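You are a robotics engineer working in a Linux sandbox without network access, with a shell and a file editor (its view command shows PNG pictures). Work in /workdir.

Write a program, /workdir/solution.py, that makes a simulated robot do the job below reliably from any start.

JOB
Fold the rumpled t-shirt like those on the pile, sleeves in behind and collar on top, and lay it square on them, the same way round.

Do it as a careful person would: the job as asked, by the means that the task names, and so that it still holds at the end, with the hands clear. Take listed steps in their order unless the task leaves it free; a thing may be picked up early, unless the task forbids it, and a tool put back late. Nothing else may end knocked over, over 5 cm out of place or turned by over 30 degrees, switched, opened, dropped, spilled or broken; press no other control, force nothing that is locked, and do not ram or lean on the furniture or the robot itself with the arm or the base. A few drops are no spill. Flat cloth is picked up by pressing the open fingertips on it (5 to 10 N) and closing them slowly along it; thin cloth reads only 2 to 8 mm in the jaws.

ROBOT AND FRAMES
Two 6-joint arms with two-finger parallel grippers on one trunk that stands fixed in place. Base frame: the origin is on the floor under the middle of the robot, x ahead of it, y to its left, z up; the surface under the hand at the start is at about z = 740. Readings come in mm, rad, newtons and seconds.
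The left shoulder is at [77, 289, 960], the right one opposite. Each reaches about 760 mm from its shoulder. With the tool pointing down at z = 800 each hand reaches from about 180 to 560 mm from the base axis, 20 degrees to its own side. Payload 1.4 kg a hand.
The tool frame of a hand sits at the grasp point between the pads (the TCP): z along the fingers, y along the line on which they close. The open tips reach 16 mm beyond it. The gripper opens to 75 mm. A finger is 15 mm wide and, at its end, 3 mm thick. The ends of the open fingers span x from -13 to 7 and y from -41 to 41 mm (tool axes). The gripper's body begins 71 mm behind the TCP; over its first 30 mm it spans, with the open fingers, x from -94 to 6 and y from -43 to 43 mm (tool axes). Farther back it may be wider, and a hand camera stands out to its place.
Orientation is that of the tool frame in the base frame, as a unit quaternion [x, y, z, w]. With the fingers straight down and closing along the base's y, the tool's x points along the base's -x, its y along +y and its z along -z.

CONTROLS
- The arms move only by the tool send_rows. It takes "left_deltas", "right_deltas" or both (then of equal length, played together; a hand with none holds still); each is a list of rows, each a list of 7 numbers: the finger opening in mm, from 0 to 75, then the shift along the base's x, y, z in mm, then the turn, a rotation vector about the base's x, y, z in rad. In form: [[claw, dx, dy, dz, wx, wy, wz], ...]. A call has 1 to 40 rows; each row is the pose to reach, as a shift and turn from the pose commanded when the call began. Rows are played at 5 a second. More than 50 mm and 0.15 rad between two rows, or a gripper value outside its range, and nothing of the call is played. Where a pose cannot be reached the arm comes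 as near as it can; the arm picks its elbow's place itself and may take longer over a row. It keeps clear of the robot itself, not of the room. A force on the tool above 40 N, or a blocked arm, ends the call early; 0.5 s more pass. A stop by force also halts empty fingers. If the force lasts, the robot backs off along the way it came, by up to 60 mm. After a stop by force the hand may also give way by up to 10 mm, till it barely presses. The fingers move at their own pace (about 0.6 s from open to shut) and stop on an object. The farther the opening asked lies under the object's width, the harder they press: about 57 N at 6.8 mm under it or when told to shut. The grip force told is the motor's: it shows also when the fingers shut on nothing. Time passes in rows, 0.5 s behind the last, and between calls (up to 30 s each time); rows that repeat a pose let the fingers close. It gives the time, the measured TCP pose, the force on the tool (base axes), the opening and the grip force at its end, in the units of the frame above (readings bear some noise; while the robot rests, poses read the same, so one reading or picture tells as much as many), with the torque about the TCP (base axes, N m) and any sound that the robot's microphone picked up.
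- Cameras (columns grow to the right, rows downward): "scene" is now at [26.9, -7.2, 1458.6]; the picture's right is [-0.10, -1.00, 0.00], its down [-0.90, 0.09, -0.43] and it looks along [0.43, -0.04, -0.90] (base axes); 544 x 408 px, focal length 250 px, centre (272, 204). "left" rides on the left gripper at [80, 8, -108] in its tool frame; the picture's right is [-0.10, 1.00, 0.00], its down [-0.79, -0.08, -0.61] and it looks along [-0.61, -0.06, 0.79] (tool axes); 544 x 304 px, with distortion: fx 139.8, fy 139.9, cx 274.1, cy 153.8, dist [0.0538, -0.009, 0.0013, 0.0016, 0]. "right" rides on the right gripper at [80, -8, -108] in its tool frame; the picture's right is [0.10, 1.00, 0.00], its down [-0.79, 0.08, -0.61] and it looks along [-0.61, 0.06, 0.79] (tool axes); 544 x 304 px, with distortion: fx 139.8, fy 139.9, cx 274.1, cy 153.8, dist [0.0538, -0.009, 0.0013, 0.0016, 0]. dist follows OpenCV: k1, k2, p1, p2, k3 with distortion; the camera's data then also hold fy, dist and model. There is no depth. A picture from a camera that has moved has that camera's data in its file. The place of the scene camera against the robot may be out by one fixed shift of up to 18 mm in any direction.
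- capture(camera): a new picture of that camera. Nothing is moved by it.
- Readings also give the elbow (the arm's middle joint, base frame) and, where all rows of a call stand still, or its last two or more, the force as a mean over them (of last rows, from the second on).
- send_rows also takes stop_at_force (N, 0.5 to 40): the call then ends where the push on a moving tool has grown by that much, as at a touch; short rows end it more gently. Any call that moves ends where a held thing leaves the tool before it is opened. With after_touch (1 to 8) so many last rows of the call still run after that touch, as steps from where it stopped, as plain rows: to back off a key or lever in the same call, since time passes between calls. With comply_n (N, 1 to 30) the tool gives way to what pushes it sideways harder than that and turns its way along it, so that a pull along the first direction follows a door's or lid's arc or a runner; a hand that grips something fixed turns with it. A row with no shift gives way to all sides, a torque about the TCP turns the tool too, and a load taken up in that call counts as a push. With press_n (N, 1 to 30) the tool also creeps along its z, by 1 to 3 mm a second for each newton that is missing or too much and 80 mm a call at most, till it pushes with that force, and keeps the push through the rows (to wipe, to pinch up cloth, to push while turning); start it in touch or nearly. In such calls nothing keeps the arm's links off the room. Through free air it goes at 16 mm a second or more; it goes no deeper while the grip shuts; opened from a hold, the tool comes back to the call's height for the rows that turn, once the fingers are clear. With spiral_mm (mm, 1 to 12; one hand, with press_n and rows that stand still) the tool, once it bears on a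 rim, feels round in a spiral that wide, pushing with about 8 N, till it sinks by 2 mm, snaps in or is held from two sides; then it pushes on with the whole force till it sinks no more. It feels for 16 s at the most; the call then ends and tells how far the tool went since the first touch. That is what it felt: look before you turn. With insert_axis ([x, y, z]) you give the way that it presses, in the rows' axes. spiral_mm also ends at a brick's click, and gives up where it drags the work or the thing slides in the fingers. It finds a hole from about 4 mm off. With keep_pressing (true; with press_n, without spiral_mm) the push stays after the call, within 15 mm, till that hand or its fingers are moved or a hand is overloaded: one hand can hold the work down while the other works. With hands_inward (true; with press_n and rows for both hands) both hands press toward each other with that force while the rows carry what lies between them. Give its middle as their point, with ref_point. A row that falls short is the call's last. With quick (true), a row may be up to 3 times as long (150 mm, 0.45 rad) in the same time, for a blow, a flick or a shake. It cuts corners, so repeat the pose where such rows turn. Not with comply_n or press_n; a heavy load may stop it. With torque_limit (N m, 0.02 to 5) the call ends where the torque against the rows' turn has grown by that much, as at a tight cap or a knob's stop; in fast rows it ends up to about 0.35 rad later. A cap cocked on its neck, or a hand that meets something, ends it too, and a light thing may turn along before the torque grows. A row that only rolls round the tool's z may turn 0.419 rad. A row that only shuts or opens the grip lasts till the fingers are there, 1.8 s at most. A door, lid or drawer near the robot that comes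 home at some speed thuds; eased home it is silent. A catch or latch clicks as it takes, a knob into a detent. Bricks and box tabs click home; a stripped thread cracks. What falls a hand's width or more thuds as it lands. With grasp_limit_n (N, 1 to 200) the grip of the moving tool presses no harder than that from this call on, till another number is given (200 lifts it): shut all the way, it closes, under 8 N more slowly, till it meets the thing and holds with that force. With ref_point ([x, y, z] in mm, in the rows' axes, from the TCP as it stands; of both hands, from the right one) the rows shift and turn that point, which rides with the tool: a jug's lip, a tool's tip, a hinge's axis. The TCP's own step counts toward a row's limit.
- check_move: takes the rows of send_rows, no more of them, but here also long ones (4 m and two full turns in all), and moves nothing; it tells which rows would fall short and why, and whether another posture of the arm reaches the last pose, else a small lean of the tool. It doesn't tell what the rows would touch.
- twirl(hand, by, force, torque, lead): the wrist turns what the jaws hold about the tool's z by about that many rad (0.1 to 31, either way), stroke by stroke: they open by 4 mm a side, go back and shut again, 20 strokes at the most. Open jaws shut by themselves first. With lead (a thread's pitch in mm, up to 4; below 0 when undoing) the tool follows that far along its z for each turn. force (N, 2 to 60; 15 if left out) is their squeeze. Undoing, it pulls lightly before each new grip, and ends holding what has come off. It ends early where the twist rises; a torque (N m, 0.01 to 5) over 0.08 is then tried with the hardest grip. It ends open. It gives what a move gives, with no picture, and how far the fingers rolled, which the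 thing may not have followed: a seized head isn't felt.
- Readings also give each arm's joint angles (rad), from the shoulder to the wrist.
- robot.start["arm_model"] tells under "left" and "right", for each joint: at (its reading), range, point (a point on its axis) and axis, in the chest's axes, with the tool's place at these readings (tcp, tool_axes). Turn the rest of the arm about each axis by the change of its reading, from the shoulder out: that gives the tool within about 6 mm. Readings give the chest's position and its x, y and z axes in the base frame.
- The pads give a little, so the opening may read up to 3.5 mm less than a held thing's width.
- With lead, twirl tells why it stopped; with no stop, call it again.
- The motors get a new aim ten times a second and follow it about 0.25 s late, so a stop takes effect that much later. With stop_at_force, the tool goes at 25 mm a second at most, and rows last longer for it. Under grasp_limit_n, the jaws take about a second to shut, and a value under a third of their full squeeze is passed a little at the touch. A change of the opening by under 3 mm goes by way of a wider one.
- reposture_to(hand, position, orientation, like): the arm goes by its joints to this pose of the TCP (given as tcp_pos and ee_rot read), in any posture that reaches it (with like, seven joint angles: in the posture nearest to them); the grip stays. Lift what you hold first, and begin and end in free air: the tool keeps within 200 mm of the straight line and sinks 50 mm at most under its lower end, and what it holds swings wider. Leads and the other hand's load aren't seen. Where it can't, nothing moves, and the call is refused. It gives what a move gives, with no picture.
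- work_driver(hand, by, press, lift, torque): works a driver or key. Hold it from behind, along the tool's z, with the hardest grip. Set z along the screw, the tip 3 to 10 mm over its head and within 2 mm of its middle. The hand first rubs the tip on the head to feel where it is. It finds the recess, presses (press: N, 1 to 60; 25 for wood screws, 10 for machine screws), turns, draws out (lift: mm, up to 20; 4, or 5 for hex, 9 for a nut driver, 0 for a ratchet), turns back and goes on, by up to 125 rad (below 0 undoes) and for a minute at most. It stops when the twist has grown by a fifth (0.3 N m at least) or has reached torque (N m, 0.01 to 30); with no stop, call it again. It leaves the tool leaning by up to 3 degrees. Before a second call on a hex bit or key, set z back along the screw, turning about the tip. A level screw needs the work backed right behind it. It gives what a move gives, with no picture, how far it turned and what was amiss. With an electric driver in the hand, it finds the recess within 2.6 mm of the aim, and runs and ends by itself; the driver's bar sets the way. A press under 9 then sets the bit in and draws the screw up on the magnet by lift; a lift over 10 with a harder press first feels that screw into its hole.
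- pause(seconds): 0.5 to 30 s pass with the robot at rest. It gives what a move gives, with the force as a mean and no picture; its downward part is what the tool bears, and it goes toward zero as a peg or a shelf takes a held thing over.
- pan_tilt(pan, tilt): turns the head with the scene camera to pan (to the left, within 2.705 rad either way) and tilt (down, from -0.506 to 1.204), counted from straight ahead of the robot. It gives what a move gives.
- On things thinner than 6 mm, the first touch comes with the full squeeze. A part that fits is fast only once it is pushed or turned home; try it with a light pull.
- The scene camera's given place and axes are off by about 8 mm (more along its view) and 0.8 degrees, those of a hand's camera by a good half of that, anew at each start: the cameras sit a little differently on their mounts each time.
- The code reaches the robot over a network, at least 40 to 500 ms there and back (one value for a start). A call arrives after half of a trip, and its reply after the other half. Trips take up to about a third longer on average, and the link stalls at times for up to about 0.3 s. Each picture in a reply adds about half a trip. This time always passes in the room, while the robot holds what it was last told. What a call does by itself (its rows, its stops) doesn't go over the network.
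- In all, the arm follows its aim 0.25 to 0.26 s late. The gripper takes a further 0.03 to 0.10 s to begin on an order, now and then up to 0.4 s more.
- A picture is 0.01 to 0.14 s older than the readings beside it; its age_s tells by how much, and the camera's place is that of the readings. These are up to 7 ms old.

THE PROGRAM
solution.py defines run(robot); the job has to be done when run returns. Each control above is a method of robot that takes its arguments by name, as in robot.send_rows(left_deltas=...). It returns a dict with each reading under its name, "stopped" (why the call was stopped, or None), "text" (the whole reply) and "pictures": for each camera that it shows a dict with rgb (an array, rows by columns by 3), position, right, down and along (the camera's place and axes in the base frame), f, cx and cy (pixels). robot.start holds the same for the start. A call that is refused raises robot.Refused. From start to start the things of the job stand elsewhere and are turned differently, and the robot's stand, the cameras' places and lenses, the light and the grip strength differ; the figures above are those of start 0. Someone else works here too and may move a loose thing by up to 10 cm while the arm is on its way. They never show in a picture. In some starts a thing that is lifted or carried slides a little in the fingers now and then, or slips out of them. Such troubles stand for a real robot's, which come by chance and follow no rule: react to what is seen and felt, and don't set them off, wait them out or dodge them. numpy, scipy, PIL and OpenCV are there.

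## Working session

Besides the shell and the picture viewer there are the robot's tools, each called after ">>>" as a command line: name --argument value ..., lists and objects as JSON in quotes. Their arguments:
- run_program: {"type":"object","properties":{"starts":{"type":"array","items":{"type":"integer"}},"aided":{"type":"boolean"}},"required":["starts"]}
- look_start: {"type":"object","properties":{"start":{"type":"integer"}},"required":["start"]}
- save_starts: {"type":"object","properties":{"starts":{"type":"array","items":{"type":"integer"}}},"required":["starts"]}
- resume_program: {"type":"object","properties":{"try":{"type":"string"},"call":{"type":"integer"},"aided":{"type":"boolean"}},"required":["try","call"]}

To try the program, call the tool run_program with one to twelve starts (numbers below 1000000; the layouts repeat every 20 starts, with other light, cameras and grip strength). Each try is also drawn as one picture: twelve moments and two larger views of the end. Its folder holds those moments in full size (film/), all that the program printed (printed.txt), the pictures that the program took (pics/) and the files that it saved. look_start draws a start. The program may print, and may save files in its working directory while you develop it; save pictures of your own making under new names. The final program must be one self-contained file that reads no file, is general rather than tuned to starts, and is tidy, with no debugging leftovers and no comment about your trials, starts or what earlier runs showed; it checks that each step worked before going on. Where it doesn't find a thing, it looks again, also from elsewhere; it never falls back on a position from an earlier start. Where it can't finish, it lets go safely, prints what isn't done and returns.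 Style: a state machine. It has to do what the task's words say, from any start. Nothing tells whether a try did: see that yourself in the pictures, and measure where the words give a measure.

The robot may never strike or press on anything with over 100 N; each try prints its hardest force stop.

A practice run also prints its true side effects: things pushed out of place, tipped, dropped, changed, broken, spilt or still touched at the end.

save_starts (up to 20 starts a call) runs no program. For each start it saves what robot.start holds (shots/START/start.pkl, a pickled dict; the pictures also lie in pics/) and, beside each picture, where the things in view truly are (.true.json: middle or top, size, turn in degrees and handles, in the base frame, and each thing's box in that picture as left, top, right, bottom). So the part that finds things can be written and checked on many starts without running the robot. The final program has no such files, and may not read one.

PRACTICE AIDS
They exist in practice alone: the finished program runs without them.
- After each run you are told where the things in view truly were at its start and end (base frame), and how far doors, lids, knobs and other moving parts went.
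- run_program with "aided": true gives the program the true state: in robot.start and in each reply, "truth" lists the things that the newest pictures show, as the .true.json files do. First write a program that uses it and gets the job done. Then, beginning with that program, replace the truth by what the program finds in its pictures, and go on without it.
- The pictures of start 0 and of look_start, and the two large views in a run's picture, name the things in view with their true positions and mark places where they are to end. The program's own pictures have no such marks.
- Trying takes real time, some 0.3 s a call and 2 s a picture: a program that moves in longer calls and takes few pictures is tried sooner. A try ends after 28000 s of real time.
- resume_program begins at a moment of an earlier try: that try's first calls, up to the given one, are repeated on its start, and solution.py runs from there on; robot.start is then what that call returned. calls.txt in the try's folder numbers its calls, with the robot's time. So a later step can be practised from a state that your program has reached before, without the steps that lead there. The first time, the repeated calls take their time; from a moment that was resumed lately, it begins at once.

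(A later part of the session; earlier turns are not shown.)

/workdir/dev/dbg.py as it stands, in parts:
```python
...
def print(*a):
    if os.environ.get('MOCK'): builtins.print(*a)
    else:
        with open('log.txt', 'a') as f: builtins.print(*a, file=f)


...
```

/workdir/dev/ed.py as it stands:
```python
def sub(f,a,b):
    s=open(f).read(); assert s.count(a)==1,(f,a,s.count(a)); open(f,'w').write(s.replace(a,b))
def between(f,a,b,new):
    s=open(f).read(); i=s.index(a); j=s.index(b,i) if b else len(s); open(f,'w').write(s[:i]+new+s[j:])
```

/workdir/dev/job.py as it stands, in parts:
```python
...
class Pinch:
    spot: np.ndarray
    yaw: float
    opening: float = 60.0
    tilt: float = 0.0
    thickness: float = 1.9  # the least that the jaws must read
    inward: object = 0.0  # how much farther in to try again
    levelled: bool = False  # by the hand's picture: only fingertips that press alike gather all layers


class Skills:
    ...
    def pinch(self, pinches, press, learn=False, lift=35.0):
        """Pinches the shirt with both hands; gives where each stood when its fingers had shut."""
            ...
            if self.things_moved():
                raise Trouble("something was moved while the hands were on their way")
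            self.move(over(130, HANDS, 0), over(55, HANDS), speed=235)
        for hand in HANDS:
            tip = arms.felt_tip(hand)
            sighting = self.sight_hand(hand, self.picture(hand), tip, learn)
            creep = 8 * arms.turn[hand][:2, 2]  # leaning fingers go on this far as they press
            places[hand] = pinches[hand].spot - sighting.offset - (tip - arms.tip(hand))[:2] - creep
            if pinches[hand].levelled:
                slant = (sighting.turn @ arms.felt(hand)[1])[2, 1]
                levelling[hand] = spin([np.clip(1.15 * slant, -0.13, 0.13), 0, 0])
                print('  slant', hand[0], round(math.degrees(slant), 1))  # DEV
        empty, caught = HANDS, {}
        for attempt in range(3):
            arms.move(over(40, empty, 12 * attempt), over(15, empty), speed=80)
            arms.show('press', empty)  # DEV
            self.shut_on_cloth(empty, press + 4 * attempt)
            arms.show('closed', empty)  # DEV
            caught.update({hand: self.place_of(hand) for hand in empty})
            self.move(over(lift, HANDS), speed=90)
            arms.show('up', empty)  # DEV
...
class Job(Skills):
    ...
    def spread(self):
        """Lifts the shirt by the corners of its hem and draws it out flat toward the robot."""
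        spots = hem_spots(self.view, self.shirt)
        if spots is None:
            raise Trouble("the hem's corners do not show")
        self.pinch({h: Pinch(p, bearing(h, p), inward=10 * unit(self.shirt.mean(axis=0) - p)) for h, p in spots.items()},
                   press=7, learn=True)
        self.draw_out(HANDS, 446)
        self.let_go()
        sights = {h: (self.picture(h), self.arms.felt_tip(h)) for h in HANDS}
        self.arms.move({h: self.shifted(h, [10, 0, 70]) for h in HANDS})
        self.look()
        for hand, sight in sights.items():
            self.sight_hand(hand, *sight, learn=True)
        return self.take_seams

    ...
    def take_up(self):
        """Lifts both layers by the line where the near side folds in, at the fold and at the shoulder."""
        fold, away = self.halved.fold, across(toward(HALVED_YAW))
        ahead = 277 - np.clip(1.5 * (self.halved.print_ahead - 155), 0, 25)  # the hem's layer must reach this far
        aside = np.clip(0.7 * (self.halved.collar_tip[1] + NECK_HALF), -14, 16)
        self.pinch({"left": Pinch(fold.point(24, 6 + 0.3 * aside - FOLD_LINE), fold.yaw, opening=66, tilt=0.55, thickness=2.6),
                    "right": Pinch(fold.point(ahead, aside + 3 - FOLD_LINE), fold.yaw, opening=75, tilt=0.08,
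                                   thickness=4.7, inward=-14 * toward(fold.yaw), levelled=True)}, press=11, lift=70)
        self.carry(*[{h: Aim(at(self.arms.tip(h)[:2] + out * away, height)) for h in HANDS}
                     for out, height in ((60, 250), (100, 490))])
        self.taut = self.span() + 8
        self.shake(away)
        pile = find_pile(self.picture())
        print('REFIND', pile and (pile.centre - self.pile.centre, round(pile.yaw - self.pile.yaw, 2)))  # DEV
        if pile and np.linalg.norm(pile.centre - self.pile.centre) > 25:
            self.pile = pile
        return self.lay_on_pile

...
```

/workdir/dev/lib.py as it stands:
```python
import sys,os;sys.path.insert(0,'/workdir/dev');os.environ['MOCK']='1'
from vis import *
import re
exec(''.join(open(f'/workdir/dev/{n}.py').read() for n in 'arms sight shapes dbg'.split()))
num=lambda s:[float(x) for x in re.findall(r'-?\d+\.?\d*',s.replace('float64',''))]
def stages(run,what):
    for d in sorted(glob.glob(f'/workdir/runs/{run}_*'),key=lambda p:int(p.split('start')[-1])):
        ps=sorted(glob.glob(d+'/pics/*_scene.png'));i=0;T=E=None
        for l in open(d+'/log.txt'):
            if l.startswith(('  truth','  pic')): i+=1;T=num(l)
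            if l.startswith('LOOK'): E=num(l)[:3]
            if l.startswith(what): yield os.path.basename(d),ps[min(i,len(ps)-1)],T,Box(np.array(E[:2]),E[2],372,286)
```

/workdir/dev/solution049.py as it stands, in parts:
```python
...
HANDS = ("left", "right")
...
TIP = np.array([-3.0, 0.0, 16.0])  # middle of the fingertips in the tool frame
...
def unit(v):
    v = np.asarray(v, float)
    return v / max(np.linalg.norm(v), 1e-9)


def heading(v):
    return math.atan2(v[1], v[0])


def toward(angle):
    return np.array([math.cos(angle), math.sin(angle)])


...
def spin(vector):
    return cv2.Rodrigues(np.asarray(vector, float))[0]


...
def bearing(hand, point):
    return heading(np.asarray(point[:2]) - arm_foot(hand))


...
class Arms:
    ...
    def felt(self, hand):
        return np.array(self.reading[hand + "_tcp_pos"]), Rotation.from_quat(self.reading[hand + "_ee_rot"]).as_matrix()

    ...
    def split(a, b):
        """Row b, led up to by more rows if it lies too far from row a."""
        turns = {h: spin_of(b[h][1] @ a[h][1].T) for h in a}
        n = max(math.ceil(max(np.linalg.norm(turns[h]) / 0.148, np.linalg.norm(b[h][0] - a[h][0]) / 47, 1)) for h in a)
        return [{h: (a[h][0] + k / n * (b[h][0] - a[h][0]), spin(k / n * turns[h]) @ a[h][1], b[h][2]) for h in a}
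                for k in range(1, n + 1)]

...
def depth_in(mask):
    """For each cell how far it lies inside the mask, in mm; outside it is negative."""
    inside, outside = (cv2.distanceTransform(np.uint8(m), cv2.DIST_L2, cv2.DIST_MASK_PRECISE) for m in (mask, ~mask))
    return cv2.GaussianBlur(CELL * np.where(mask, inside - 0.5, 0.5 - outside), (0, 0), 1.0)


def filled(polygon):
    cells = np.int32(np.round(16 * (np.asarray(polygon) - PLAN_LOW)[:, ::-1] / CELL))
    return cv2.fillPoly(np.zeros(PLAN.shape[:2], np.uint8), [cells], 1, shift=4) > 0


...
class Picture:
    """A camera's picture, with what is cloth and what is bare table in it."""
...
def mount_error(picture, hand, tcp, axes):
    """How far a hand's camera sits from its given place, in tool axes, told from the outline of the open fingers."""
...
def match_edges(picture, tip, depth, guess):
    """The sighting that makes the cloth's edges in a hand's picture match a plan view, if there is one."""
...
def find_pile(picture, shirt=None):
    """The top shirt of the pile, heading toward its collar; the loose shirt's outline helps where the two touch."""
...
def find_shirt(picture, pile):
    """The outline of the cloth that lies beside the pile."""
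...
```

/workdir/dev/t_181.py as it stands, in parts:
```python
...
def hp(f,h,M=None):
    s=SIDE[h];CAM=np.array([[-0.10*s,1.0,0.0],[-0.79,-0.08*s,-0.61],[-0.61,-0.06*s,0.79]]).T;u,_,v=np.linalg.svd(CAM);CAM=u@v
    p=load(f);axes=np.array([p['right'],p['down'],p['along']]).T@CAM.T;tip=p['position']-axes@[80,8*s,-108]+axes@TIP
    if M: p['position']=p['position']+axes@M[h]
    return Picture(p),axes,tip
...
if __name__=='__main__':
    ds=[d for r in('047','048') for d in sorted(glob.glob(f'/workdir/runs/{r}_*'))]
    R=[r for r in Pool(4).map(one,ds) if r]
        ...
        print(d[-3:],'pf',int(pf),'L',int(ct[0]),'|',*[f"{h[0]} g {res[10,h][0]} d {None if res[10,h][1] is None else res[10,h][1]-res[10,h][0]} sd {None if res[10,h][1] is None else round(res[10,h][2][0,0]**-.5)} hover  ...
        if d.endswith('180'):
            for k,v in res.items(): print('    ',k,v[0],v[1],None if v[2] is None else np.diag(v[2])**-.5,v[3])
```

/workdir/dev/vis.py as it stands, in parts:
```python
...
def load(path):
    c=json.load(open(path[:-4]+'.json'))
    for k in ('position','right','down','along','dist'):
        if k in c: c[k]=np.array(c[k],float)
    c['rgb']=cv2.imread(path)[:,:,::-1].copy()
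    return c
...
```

View /workdir/view/a.png

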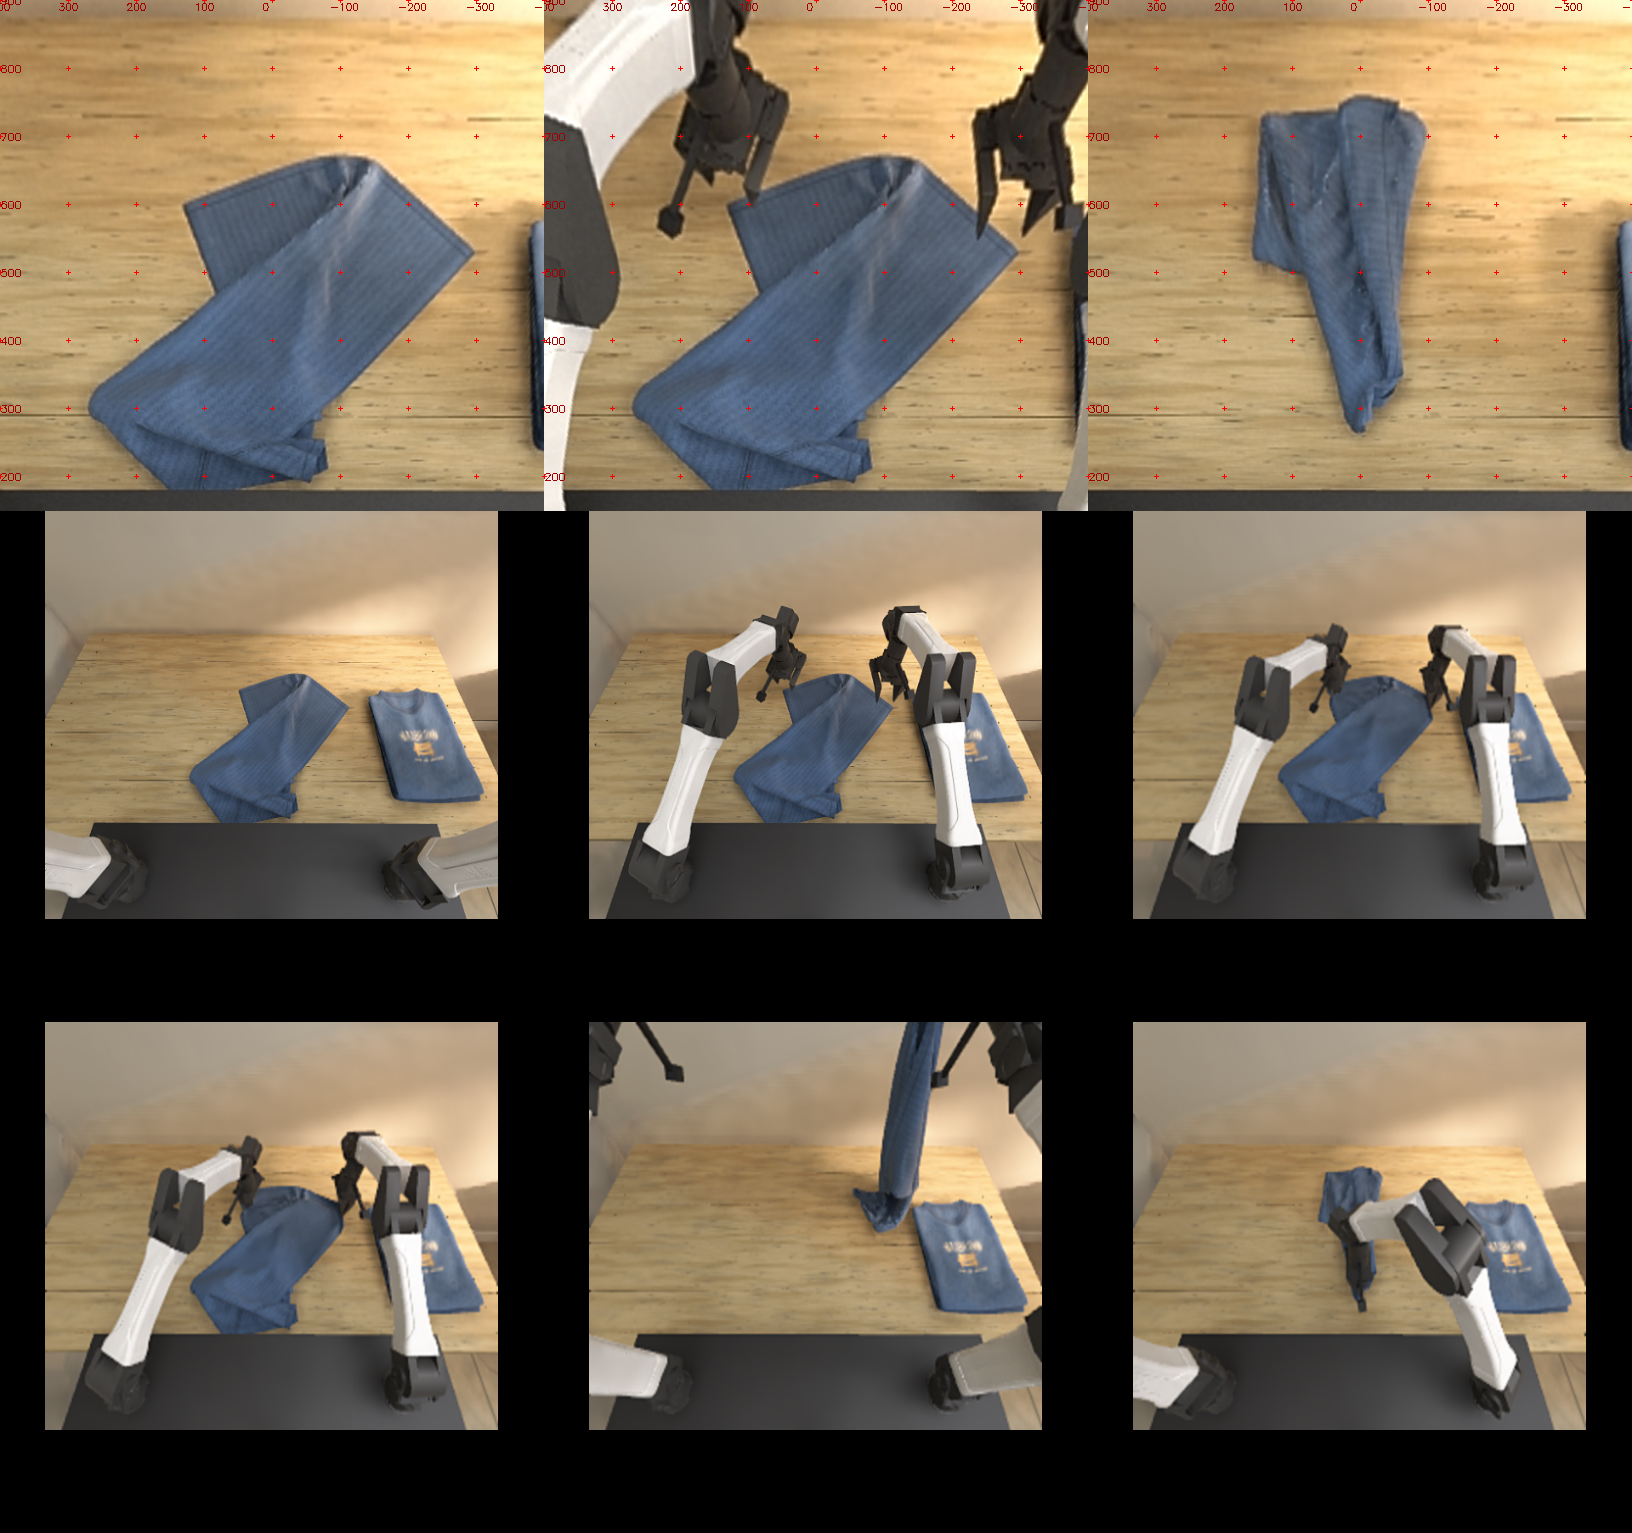

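View /workdir/view/meas.png

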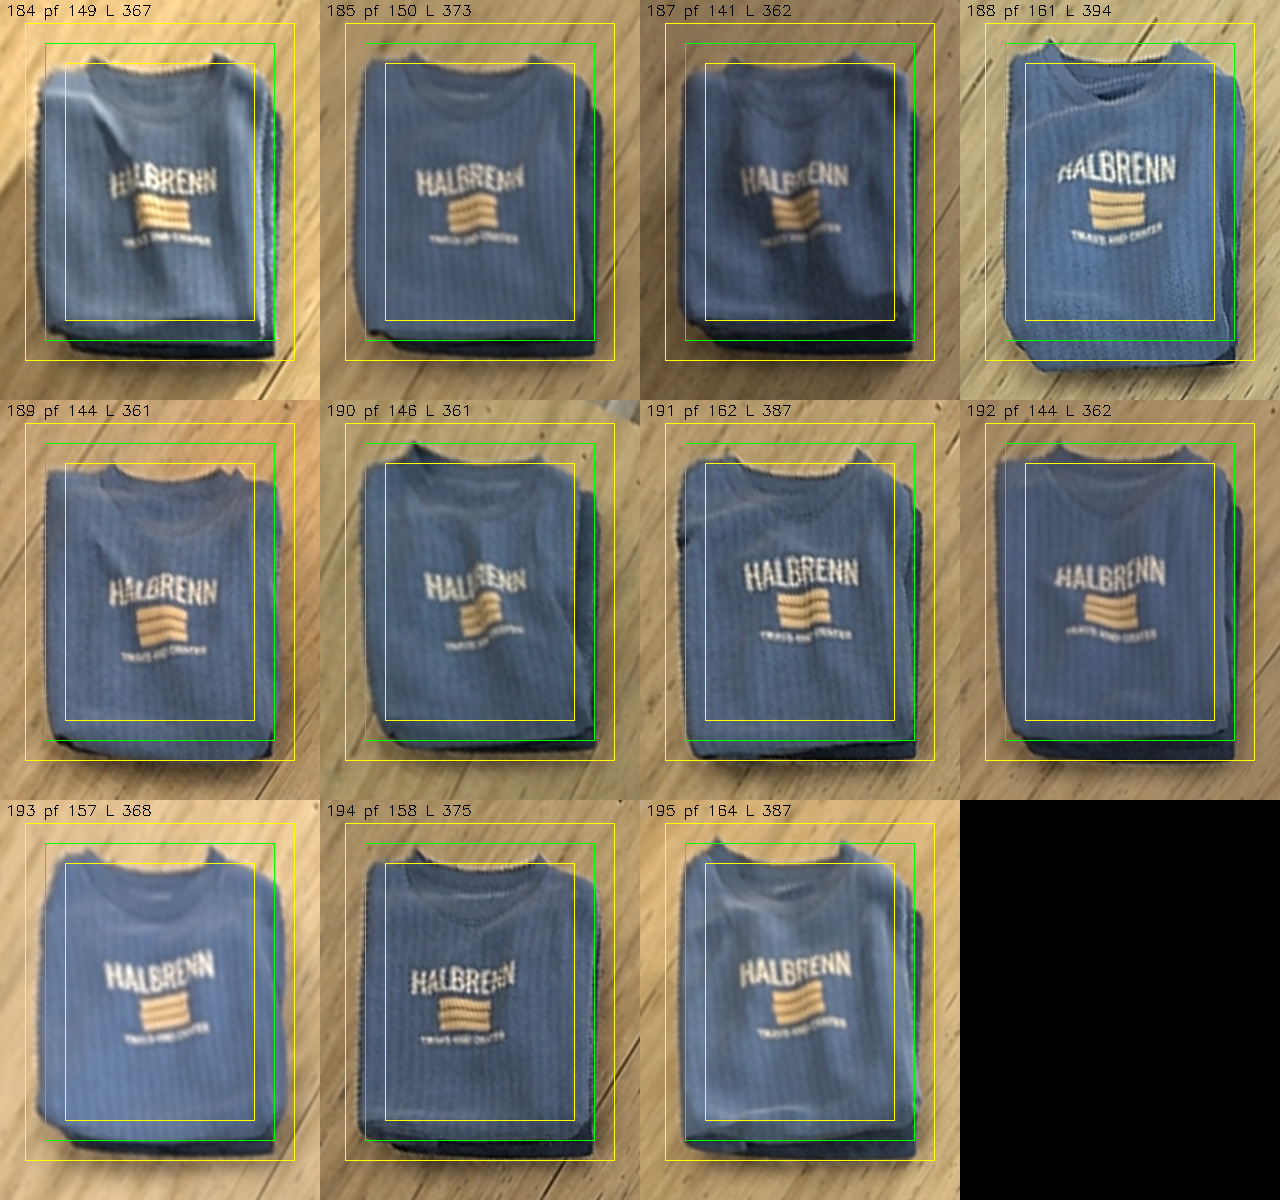

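View /workdir/view/b.png

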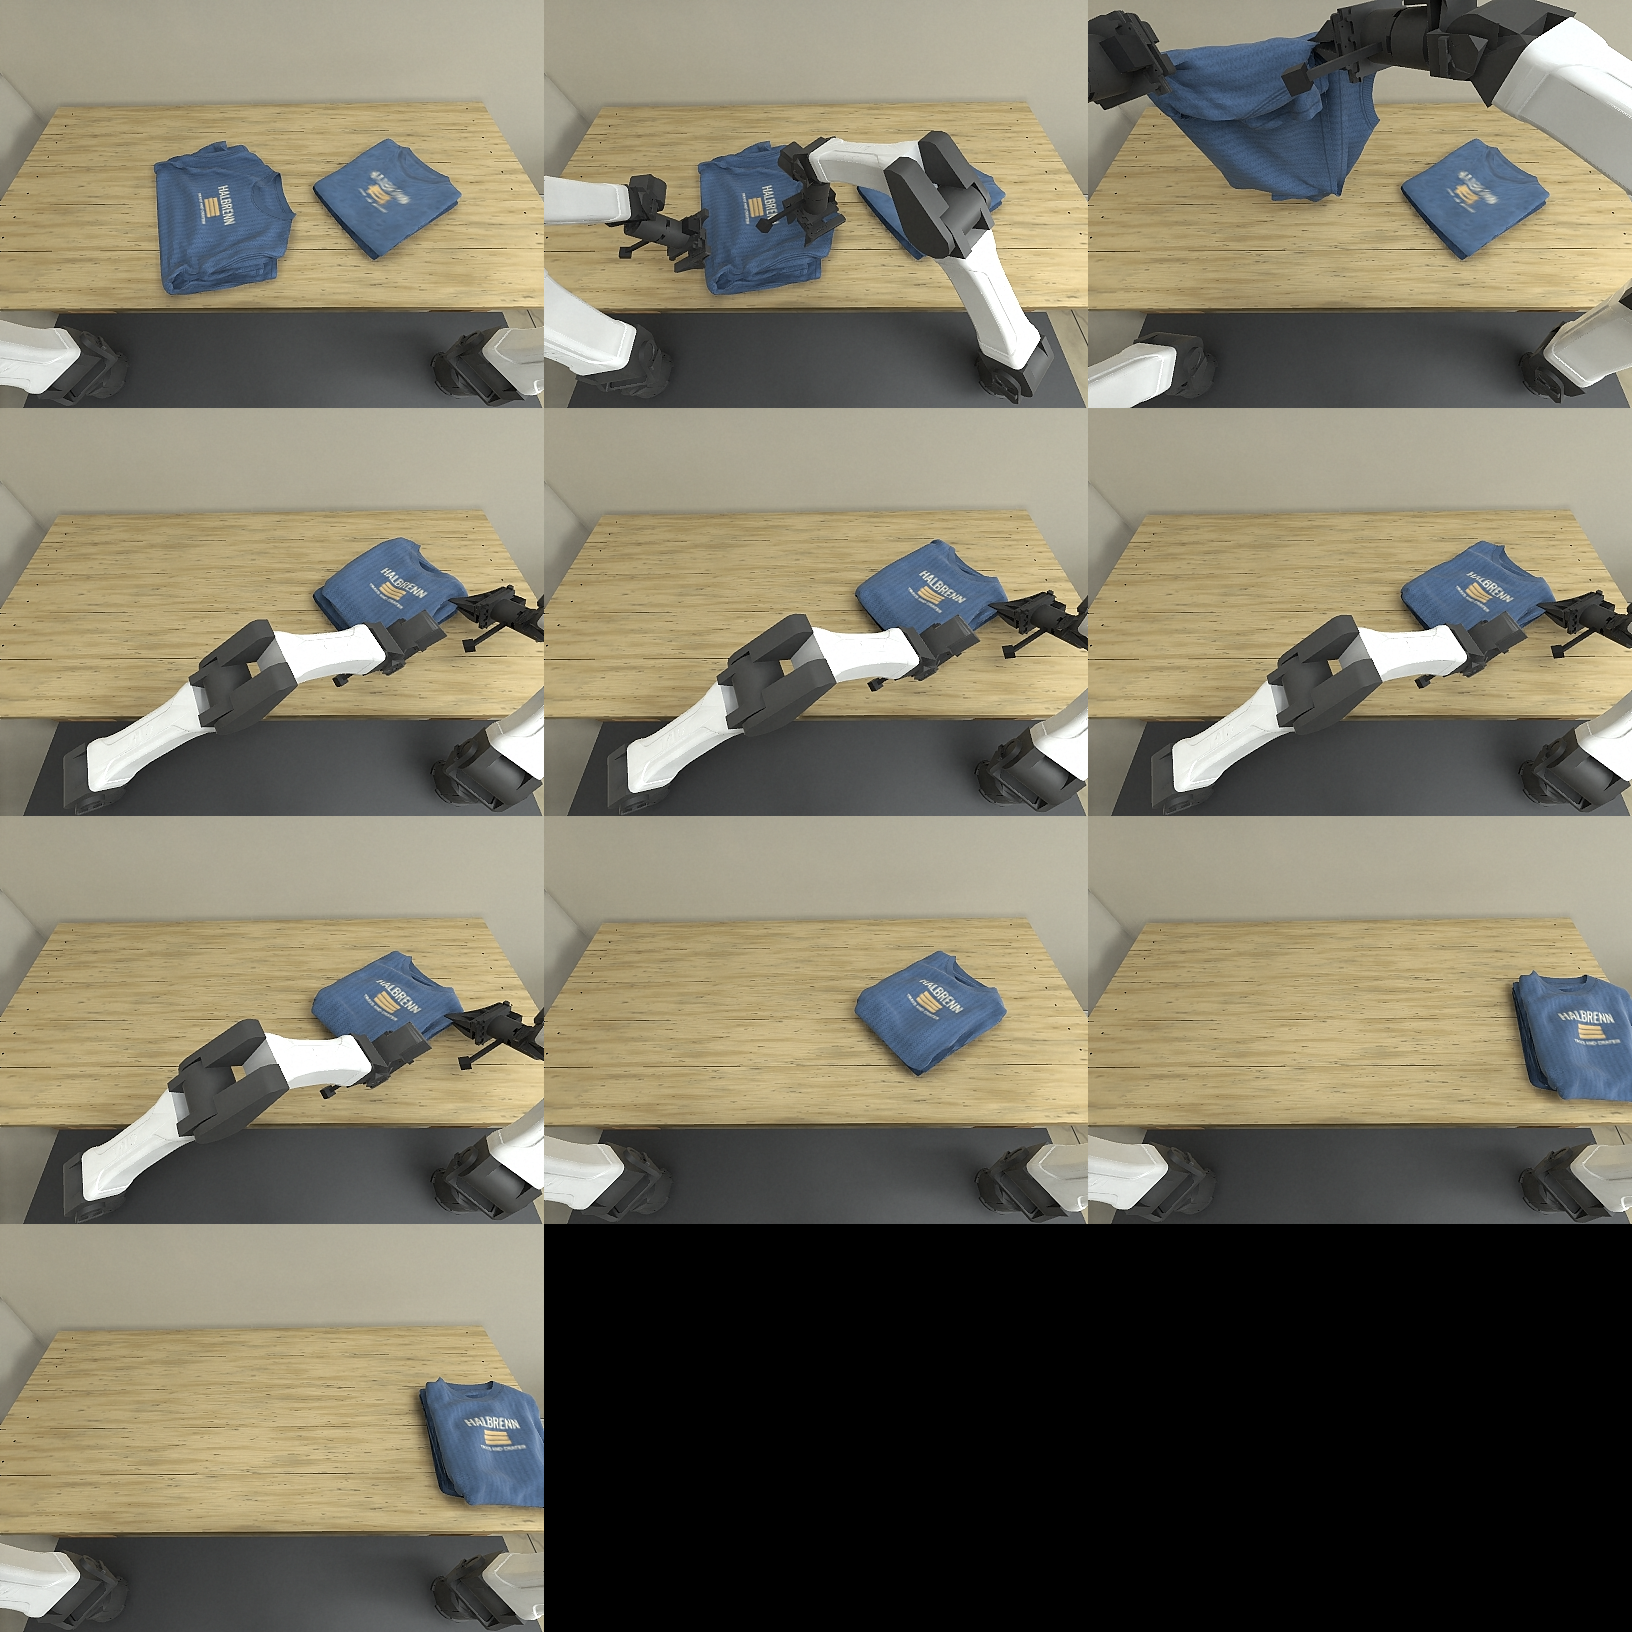

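```bash
cd /workdir/dev; cat > t_187.py <<'E'
from lib import *
R=[]
for run in ('036','037','041','042','047'):
  for d in sorted(glob.glob(f'/workdir/runs/{run}_*')):
    L=open(d+'/log.txt').readlines();e=[i for i,l in enumerate(L) if l.startswith('top r')]
    if not e: continue
    L=L[:e[0]+1];T=num([l for l in L if l.startswith('  truth')][0]);a,b=np.array(T[:2]),np.array(T[3:5]);rot=heading(b-a)-heading([-68,-433])
    s=d[-3:]+' x%d'%a[0]
    for h,c,u,v in(('l',a,-1.2,-1.2-1.571),('r',b,0.76,0.76+1.571)):
        g=lambda w:[num(l) for l in L if l.startswith(w+' '+h)]
        p=np.array(g('closed')[0][:2])-c;q=np.array(g('press')[0][:2])-c
        s+=f" | {h} press(side,hem) {round(q@toward(u+rot))} {round(q@toward(v+rot))} closed {round(p@toward(u+rot))} {round(p@toward(v+rot))} z{int(g('closed')[0][2])} up {[(x[9],int(x[10])) for x in g('up')]} top {g('top')[0][9]}"
    R.append((float(s.split('up [(')[1].split(',')[0]),s))
for r in sorted(R): print(r[1])
E
python3 t_187.py; cd ..; for d in runs/043_* runs/048_* runs/049_*; do echo -n "${d: -3}:$(sed -n 10,22p $d/calls.txt | grep -m1 -n capture | cut -d: -f1) "; done; sed -n 40,56p runs/049_start189/calls.txt | tr '\n' ';'
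```

```text
126 x605 | l press(side,hem) 36 25 closed 43 21 z746 up [(0.0, 19), (2.9, 51)] top 3.2 | r press(side,hem) 31 19 closed 29 22 z740 up [(3.8, 57)] top 3.5
146 x605 | l press(side,hem) 29 28 closed 37 26 z744 up [(0.0, 43), (2.0, 30)] top 2.0 | r press(side,hem) 32 21 closed 31 21 z741 up [(3.1, 56)] top 3.1
106 x605 | l press(side,hem) 31 19 closed 40 12 z746 up [(1.2, 57), (2.3, 32)] top 2.3 | r press(side,hem) 27 28 closed 26 29 z740 up [(3.1, 56)] top 3.1
128 x680 | l press(side,hem) 34 19 closed 50 6 z754 up [(1.9, 57)] top 1.6 | r press(side,hem) 25 30 closed 34 31 z740 up [(3.2, 58)] top 3.2
121 x681 | l press(side,hem) 25 27 closed 43 16 z749 up [(2.0, 55)] top 2.0 | r press(side,hem) 30 20 closed 35 17 z748 up [(3.5, 41)] top 3.5
156 x671 | l press(side,hem) 36 29 closed 48 17 z754 up [(2.0, 60)] top 2.0 | r press(side,hem) 32 24 closed 42 19 z748 up [(3.3, 60)] top 3.3
124 x653 | l press(side,hem) 32 16 closed 46 11 z750 up [(2.1, 47)] top 2.1 | r press(side,hem) 27 32 closed 32 33 z741 up [(3.6, 54)] top 3.4
159 x633 | l press(side,hem) 34 24 closed 45 16 z745 up [(2.2, 47)] top 2.2 | r press(side,hem) 37 18 closed 38 19 z743 up [(3.3, 55)] top 3.3
159 x633 | l press(side,hem) 35 23 closed 47 15 z745 up [(2.2, 55)] top 2.2 | r press(side,hem) 40 14 closed 42 17 z744 up [(3.3, 55)] top 3.3
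115 x601 | l press(side,hem) 21 24 closed 36 18 z739 up [(2.3, 35)] top 2.3 | r press(side,hem) 28 26 closed 27 29 z740 up [(4.1, 50)] top 3.8
122 x649 | l press(side,hem) 40 6 closed 52 0 z758 up [(2.4, 52)] top 2.7 | r press(side,hem) 32 23 closed 37 22 z743 up [(3.3, 46)] top 3.3
136 x671 | l press(side,hem) 39 11 closed 53 0 z755 up [(2.4, 60)] top 2.4 | r press(side,hem) 39 15 closed 49 14 z748 up [(3.3, 60)] top 3.6
117 x698 | l press(side,hem) 37 15 closed 48 -1 z752 up [(2.5, 59)] top 2.5 | r press(side,hem) 29 25 closed 31 25 z741 up [(3.4, 57)] top 3.4
139 x633 | l press(side,hem) 29 35 closed 42 31 z745 up [(2.5, 56)] top 2.5 | r press(side,hem) 31 26 closed 33 28 z742 up [(3.1, 56)] top 3.1
140 x685 | l press(side,hem) 23 33 closed 37 22 z745 up [(2.6, 12)] top 2.3 | r press(side,hem) 32 25 closed 38 24 z747 up [(3.1, 57)] top 3.1
147 x710 | l press(side,hem) 33 19 closed 46 3 z747 up [(2.6, 54)] top 2.6 | r press(side,hem) 32 18 closed 39 14 z747 up [(3.4, 55)] top 3.4
156 x671 | l press(side,hem) 35 29 closed 45 20 z753 up [(2.6, 60)] top 2.6 | r press(side,hem) 31 24 closed 42 22 z748 up [(3.3, 60)] top 3.3
157 x698 | l press(side,hem) 35 18 closed 46 6 z753 up [(2.6, 59)] top 2.6 | r press(side,hem) 25 30 closed 29 32 z741 up [(3.4, 60)] top 3.1
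158 x676 | l press(side,hem) 36 23 closed 48 11 z752 up [(2.6, 55)] top 2.6 | r press(side,hem) 28 25 closed 32 26 z743 up [(3.3, 56)] top 3.3
114 x651 | l press(side,hem) 28 33 closed 42 25 z746 up [(2.7, 53)] top 2.7 | r press(side,hem) 23 26 closed 24 29 z740 up [(3.2, 52)] top 3.2
116 x671 | l press(side,hem) 36 13 closed 44 2 z754 up [(2.7, 49)] top 2.7 | r press(side,hem) 31 20 closed 39 20 z747 up [(3.5, 59)] top 3.5
141 x681 | l press(side,hem) 35 17 closed 49 3 z750 up [(2.7, 48)] top 2.7 | r press(side,hem) 33 15 closed 39 10 z749 up [(3.2, 54)] top 3.1
144 x653 | l press(side,hem) 34 14 closed 47 7 z751 up [(2.7, 49)] top 2.5 | r press(side,hem) 26 25 closed 29 30 z741 up [(3.1, 49)] top 3.1
145 x633 | l press(side,hem) 30 28 closed 42 19 z745 up [(2.7, 59)] top 2.7 | r press(side,hem) 29 26 closed 32 31 z741 up [(3.8, 60)] top 3.8
149 x626 | l press(side,hem) 49 8 closed 55 5 z759 up [(2.7, 53)] top 2.6 | r press(side,hem) 25 30 closed 27 33 z740 up [(3.7, 52)] top 3.7
153 x599 | l press(side,hem) 24 27 closed 33 26 z742 up [(2.7, 58)] top 2.7 | r press(side,hem) 22 28 closed 23 33 z741 up [(3.8, 58)] top 3.8
170 x596 | l press(side,hem) 24 26 closed 31 28 z740 up [(2.7, 54)] top 2.7 | r press(side,hem) 38 22 closed 39 22 z747 up [(3.5, 54)] top 3.5
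110 x596 | l press(side,hem) 22 22 closed 31 25 z740 up [(2.8, 58)] top 2.8 | r press(side,hem) 36 26 closed 38 26 z747 up [(3.4, 52)] top 3.4
139 x633 | l press(side,hem) 29 35 closed 41 30 z744 up [(2.8, 46)] top 2.8 | r press(side,hem) 28 28 closed 31 33 z742 up [(3.4, 56)] top 3.4
148 x680 | l press(side,hem) 36 13 closed 50 -1 z754 up [(2.8, 52)] top 2.9 | r press(side,hem) 30 24 closed 36 22 z739 up [(3.3, 58)] top 3.3
154 x651 | l press(side,hem) 33 25 closed 47 15 z747 up [(2.8, 37)] top 2.8 | r press(side,hem) 27 25 closed 28 25 z741 up [(3.5, 50)] top 3.5
112 x696 | l press(side,hem) 33 18 closed 49 5 z750 up [(2.9, 57)] top 2.9 | r press(side,hem) 23 27 closed 30 27 z742 up [(2.9, 58)] top 2.9
113 x599 | l press(side,hem) 25 25 closed 34 22 z742 up [(2.9, 42)] top 2.9 | r press(side,hem) 26 31 closed 27 36 z741 up [(4.2, 58)] top 4.2
119 x633 | l press(side,hem) 30 22 closed 43 18 z745 up [(2.9, 48)] top 2.9 | r press(side,hem) 31 22 closed 33 26 z742 up [(3.6, 51)] top 3.2
119 x633 | l press(side,hem) 32 20 closed 43 14 z745 up [(2.9, 56)] top 2.5 | r press(side,hem) 34 20 closed 36 23 z742 up [(3.2, 52)] top 3.2
127 x710 | l press(side,hem) 33 25 closed 45 10 z746 up [(2.9, 55)] top 2.9 | r press(side,hem) 23 30 closed 31 30 z746 up [(3.2, 55)] top 2.9
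129 x626 | l press(side,hem) 46 14 closed 52 9 z758 up [(2.9, 52)] top 2.9 | r press(side,hem) 27 25 closed 30 27 z739 up [(3.6, 52)] top 3.6
130 x596 | l press(side,hem) 22 31 closed 29 33 z740 up [(2.9, 57)] top 2.9 | r press(side,hem) 39 26 closed 42 27 z747 up [(5.0, 7)] top 5.0
130 x596 | l press(side,hem) 23 32 closed 30 32 z740 up [(2.9, 57)] top 2.9 | r press(side,hem) 36 26 closed 38 26 z747 up [(3.5, 57)] top 3.4
132 x696 | l press(side,hem) 34 18 closed 48 6 z750 up [(2.9, 52)] top 2.9 | r press(side,hem) 22 29 closed 29 34 z742 up [(3.4, 58)] top 3.4
133 x599 | l press(side,hem) 25 28 closed 33 27 z742 up [(2.9, 50)] top 2.9 | r press(side,hem) 23 29 closed 25 34 z741 up [(3.4, 53)] top 3.4
133 x599 | l press(side,hem) 25 28 closed 34 27 z742 up [(2.9, 53)] top 2.9 | r press(side,hem) 24 29 closed 27 34 z741 up [(3.4, 54)] top 3.4
141 x681 | l press(side,hem) 30 21 closed 47 11 z749 up [(2.9, 54)] top 2.9 | r press(side,hem) 31 18 closed 38 15 z749 up [(3.4, 46)] top 3.4
142 x649 | l press(side,hem) 48 8 closed 61 2 z759 up [(2.9, 43)] top 3.0 | r press(side,hem) 30 20 closed 34 21 z743 up [(3.6, 52)] top 3.5
151 x674 | l press(side,hem) 34 16 closed 47 0 z752 up [(2.9, 42)] top 2.8 | r press(side,hem) 31 26 closed 31 28 z741 up [(3.4, 57)] top 3.3
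155 x601 | l press(side,hem) 23 27 closed 35 21 z739 up [(2.9, 50)] top 2.9 | r press(side,hem) 30 19 closed 31 22 z741 up [(3.2, 50)] top 3.2
118 x676 | l press(side,hem) 32 23 closed 47 13 z752 up [(3.0, 48)] top 3.0 | r press(side,hem) 24 28 closed 31 31 z742 up [(3.2, 50)] top 3.0
135 x601 | l press(side,hem) 22 29 closed 35 24 z738 up [(3.0, 51)] top 3.0 | r press(side,hem) 26 24 closed 28 28 z741 up [(3.3, 51)] top 3.3
120 x685 | l press(side,hem) 27 28 closed 44 17 z745 up [(3.1, 51)] top 3.1 | r press(side,hem) 36 16 closed 42 17 z748 up [(3.4, 56)] top 3.4
125 x633 | l press(side,hem) 29 19 closed 42 12 z745 up [(3.1, 37)] top 3.1 | r press(side,hem) 28 20 closed 32 24 z741 up [(3.3, 57)] top 3.2
131 x674 | l press(side,hem) 35 14 closed 49 0 z752 up [(3.1, 58)] top 3.1 | r press(side,hem) 30 26 closed 31 29 z741 up [(3.4, 57)] top 3.4
134 x651 | l press(side,hem) 30 21 closed 44 12 z747 up [(3.1, 51)] top 2.8 | r press(side,hem) 25 29 closed 28 32 z740 up [(3.5, 52)] top 3.5
161 x681 | l press(side,hem) 28 31 closed 47 18 z749 up [(3.1, 43)] top 3.1 | r press(side,hem) 26 28 closed 36 25 z747 up [(3.1, 54)] top 3.1
143 x630 | l press(side,hem) 34 28 closed 41 24 z749 up [(3.2, 51)] top 3.2 | r press(side,hem) 22 28 closed 22 31 z740 up [(3.8, 51)] top 3.8
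150 x596 | l press(side,hem) 21 29 closed 29 28 z740 up [(3.2, 48)] top 3.2 | r press(side,hem) 35 27 closed 39 26 z747 up [(3.2, 58)] top 3.2
152 x696 | l press(side,hem) 31 17 closed 48 2 z750 up [(3.2, 40)] top 3.2 | r press(side,hem) 22 26 closed 28 27 z742 up [(2.8, 57)] top 2.8
169 x626 | l press(side,hem) 47 9 closed 53 8 z759 up [(3.2, 42)] top 3.2 | r press(side,hem) 27 25 closed 30 28 z739 up [(3.4, 53)] top 3.5
138 x676 | l press(side,hem) 32 34 closed 48 25 z751 up [(3.3, 56)] top 3.0 | r press(side,hem) 26 31 closed 30 34 z743 up [(3.3, 41)] top 3.3
123 x630 | l press(side,hem) 34 17 closed 42 12 z750 up [(3.5, 47)] top 3.5 | r press(side,hem) 23 25 closed 21 29 z740 up [(3.8, 52)] top 3.8
137 x698 | l press(side,hem) 36 13 closed 51 -3 z752 up [(3.6, 16)] top 3.6 | r press(side,hem) 24 28 closed 27 31 z741 up [(3.2, 48)] top 3.2
160:7 161:7 162:7 163:7 164:8 165:7 166: 167:7 168:7 169:7 170:7 171:7 172:7 173:7 174:7 175:7 176:7 177:7 178:7 179:7 180:7 181:7 182:7 183:7 184:11 185:7 186: 187:7 188:8 189:7 190:7 191:7 192:7 193:7 194:7 195:7 40 97.9 s send_rows;41 99.3 s send_rows;42 102.5 s send_rows;43 102.6 s capture;44 107.5 s send_rows;45 107.6 s capture;46 107.8 s capture;47 108.0 s capture;48 110.4 s send_rows;49 120.4 s send_rows;50 121.8 s send_rows;51 125.2 s send_rows;52 127.4 s send_rows;53 127.5 s capture;54 132.3 s send_rows;55 136.1 s send_rows;56 139.5 s send_rows;
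```

```bash
cd /workdir/dev; nproc; cat > t_188.py <<'E'
from t_181 import *
def two(d):
  with contextlib.redirect_stdout(io.StringIO()):
    fs=sorted(glob.glob(d+'/pics/*.png'))[3:];names=[os.path.basename(f)[4] for f in fs]
    if ''.join(names[:6])!='slrslr': return None
    M={}
    for h,f in zip(HANDS,fs[1:3]):
        p,a,t=hp(f,h);M[h]=mount_error(p,h,t-a@TIP,a)
    view=Picture(load(fs[0]));shirt=find_shirt(view,find_pile(view));D=depth_in(filled(shirt));out=[]
    for h,f in zip(HANDS,fs[4:6]):
        p,a,t=hp(f,h,M);s=match_edges(p,t,D,np.zeros(2))
        out+=[None if s is None else round(math.degrees((s.turn@a)[2,1]),1)]
    up=None
    if os.path.exists(d+'/log.txt'): up=num([l for l in open(d+'/log.txt') if l.startswith('up l')][0])[9]
    return int(d[-3:])%20,int(d[-3:]),*out,up
ds=[d for r in('041','042','043','047','048','049') for d in sorted(glob.glob(f'/workdir/runs/{r}_*'))]
R=[r for r in Pool(4).map(two,ds) if r]
for k in range(20): print(k,*[r[1:] for r in R if r[0]==k])
E
time OMP_NUM_THREADS=1 python3 t_188.py; for s in 043_start166 049_start184 043_start164 049_start188; do sed -n 10,24p ../runs/$s/calls.txt | cut -d' ' -f2 | tr '\n' ' '; echo; done; grep -v 'PILE\|truth' ../runs/041_start146/log.txt | sed -n 6,24p
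```

```text
2
0 (140, 0.4, -3.0, 2.6) (160, 0.8, -2.6, None) (180, 0.7, -2.5, None)
1 (141, 0.5, -0.1, 2.9) (161, -0.7, 1.0, None) (141, 0.6, -0.0, 2.7) (161, -0.8, 0.8, 3.1) (181, 0.8, 0.4, None)
2 (142, 0.5, 1.1, 2.9) (162, 0.0, 0.7, None) (182, 0.8, 0.7, None)
3 (143, 1.6, -0.1, 3.2) (163, 2.2, -0.1, None) (183, 0.9, -0.6, None)
4 (144, 1.2, -0.9, 2.7) (164, 1.2, 0.3, None) (184, 2.2, -0.3, None)
5 (145, 2.0, -1.6, 2.7) (165, 1.2, -0.8, None) (185, 1.8, -1.5, None)
6 (146, 1.8, 1.5, 0.0) (166, 3.0, 1.6, None) (106, 2.8, 2.0, 1.2) (186, 2.5, 1.4, None)
7 (147, 1.6, -0.4, 2.6) (167, 1.4, -0.3, None) (187, -0.7, -0.2, None)
8 (148, -0.1, 0.5, 2.8) (168, 1.3, 0.9, None) (188, 0.6, 1.0, None)
9 (149, 0.9, 0.6, 2.7) (169, 0.1, 1.1, None) (169, 0.2, 1.1, 3.2) (189, 1.6, 1.4, None)
10 (150, -0.6, -0.4, 3.2) (170, -0.8, 0.2, None) (110, -0.4, -1.5, 2.8) (130, -0.7, -0.8, 2.9) (170, -0.9, 0.3, 2.7) (190, 0.2, -1.5, None)
11 (151, 0.9, -1.1, 2.9) (171, 0.4, -1.4, None) (191, 0.6, -0.7, None)
12 (152, 0.5, 0.3, 3.2) (172, 1.4, 0.4, None) (192, -0.3, 0.1, None)
13 (153, -0.0, -0.5, 2.7) (133, -1.2, 0.2, 2.9) (173, -0.8, -0.1, None) (193, -0.2, 0.1, None)
14 (154, 1.4, 0.3, 2.8) (174, 1.2, 0.9, None) (194, 1.3, -0.1, None)
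15 (155, 1.8, -0.9, 2.9) (175, 1.1, -1.1, None) (195, -2.1, -0.9, None)
16 (136, -0.4, -0.5, 2.4) (156, 0.4, -1.0, 2.0) (156, 0.5, -1.0, 2.6) (176, -0.2, -0.3, None)
17 (137, 0.4, 0.1, 3.6) (157, 0.3, 0.4, 2.6) (177, 0.5, -0.1, None)
18 (138, -0.6, -0.1, 3.3) (158, 0.7, 0.0, 2.6) (178, -0.4, -0.0, None)
19 (139, 0.2, -0.4, 2.5) (159, 0.5, -1.2, 2.2) (119, 1.2, -1.4, 2.9) (139, 0.1, -0.3, 2.8) (159, 0.5, -1.4, 2.2) (179, 1.3, -2.4, None)
11.5 22.1 23.2 24.6 26.1 40.3 41.3 42.8 44.2 49.6 50.7 56.0 63.4 65.0 65.1 
11.2 15.8 17.0 18.4 19.8 25.2 26.2 31.4 38.8 40.4 40.5 40.6 41.6 43.9 44.2 
11.9 37.5 38.3 39.4 44.8 52.2 53.9 54.0 54.2 55.3 57.5 57.6 61.8 62.0 62.2 
13.3 28.4 29.8 35.3 42.8 45.7 47.0 47.2 47.6 48.8 51.1 51.3 55.2 55.5 55.8 
  moved 0.0
  reg l [0. 0.] [-0.8 11.4] 1.0
  reg r [-0.8  9.4] [-1.6 12.2] 1.0
press l [589  82 755] err [-2  0  3] F [-3  1  2] open 59.8 0.1
press r [ 546 -277  755] err [-1  0  3] F [0 0 1] open 59.8 0.1
closed l [594  75 744] err [0 0 0] F [-2  0 10] open 0.0 42.8
closed r [ 545 -277  741] err [0 0 0] F [-6  0  7] open 3.1 57.0
up l [589  82 775] err [ -2   1 -12] F [ 7 -4 -1] open 0.0 43.0
up r [ 546 -277  775] err [  3   1 -11] F [ 0  0 -2] open 3.1 56.4
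press l [581  77 755] err [-6  6 -6] F [0 0 4] open 72.1 0.0
closed l [579  77 744] err [0 0 0] F [-2 -1 12] open 2.0 29.8
up l [581  77 775] err [ -2   3 -16] F [ 1  0 -2] open 2.0 30.2
top l [ 630  223 1460] err [  3   0 -27] F [ 0 -2  1] open 2.0 30.1
top r [ 630 -223 1460] err [ 10   5 -24] F [-5  0 -5] open 3.1 56.8
park l [ 230  560 1009] err [ -2   7 -10] F [-1 -2 -3] open 74.8 0.1
park r [ 230 -560 1009] err [ 1  0 -8] F [-3  3 -2] open 73.1 0.1
LOOK [ 429.  -514.8] 0.04 t 65.3
  reg l [-1.  10.7] [0.5 9.8] 1.0
  reg r [-1.  11.1] [3. 5.] 1.0
real	0m27.180s
user	0m45.898s
sys	0m6.677s
```

```bash
cd /workdir/dev; python3 - <<'E'
from ed import *
sub('job.py','''    levelled: bool = False  # by the hand's picture: only fingertips that press alike gather all layers
''','''    levelling: tuple = (0.0, 0.0)  # how far the hand may roll so that its fingertips press alike and gather all layers
''')
sub('job.py','''            if pinches[hand].levelled:
                slant = (sighting.turn @ arms.felt(hand)[1])[2, 1]
                levelling[hand] = spin([np.clip(1.15 * slant, -0.13, 0.13), 0, 0])
                print('  slant', hand[0], round(math.degrees(slant), 1))  # DEV
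''','''            slant = (sighting.turn @ arms.felt(hand)[1])[2, 1]
            levelling[hand] = spin([np.clip(1.15 * slant, *pinches[hand].levelling), 0, 0])
            print('  slant', hand[0], round(math.degrees(slant), 1))  # DEV
''')
sub('job.py','levelled=True)}','levelling=(-0.13, 0.13))}')
sub('job.py','''        self.pinch({h: Pinch(p, bearing(h, p), inward=10 * unit(self.shirt.mean(axis=0) - p)) for h, p in spots.items()},
                   press=7, learn=True)
''','''        pinches = {h: Pinch(p, bearing(h, p), inward=10 * unit(self.shirt.mean(axis=0) - p)) for h, p in spots.items()}
        pinches["left"].levelling = (0.0, 0.07)
        self.pinch(pinches, press=7, learn=True)
        return None  # DEV
''')
E
cd ..; cat dev/mk.sh; sh dev/mk.sh 16 | tail -3; cd dev; sed -i "s/for r in('047','048')/for r in('049',)/; s/endswith('180')/endswith('188')/; s/Pool(4)/Pool(2)/" t_181.py; OMP_NUM_THREADS=1 python3 t_181.py
```

```text
cd /workdir; cat dev/arms.py dev/sight.py dev/shapes.py dev/dbg.py dev/e.py dev/job.py > solution.py; MOCK=1 python3 dev/mock.py "$@" > /tmp/mock.txt 2>&1; grep -E "unreach|JUMP|FAST|TIME|Error|line|FAIL|GAP|CAMLOW" /tmp/mock.txt | awk '!s[$0]++' | head -40; date
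  CAMLOW left 771 [670.   83.4 775. ]
TIME 12.700000000000001
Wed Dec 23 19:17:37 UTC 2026multiprocessing.pool.RemoteTraceback: 
"""
Traceback (most recent call last):
  File "/workdir/dev/t_181.py", line 25, in one
    v=Picture(load(f));H=find_halved(v,find_shirt(v,find_pile(v)),-1.32)
                                       ~~~~~~~~~~^^^^^^^^^^^^^^^^
  File "<string>", line 605, in find_shirt
AttributeError: 'NoneType' object has no attribute 'corners'
"""

The above exception was the direct cause of the following exception:

Traceback (most recent call last):
  File "/workdir/dev/t_181.py", line 29, in <module>
    R=[r for r in Pool(2).map(one,ds) if r]
                  ~~~~~~~~~~~^^^^^^^^
AttributeError: 'NoneType' object has no attribute 'corners'
```

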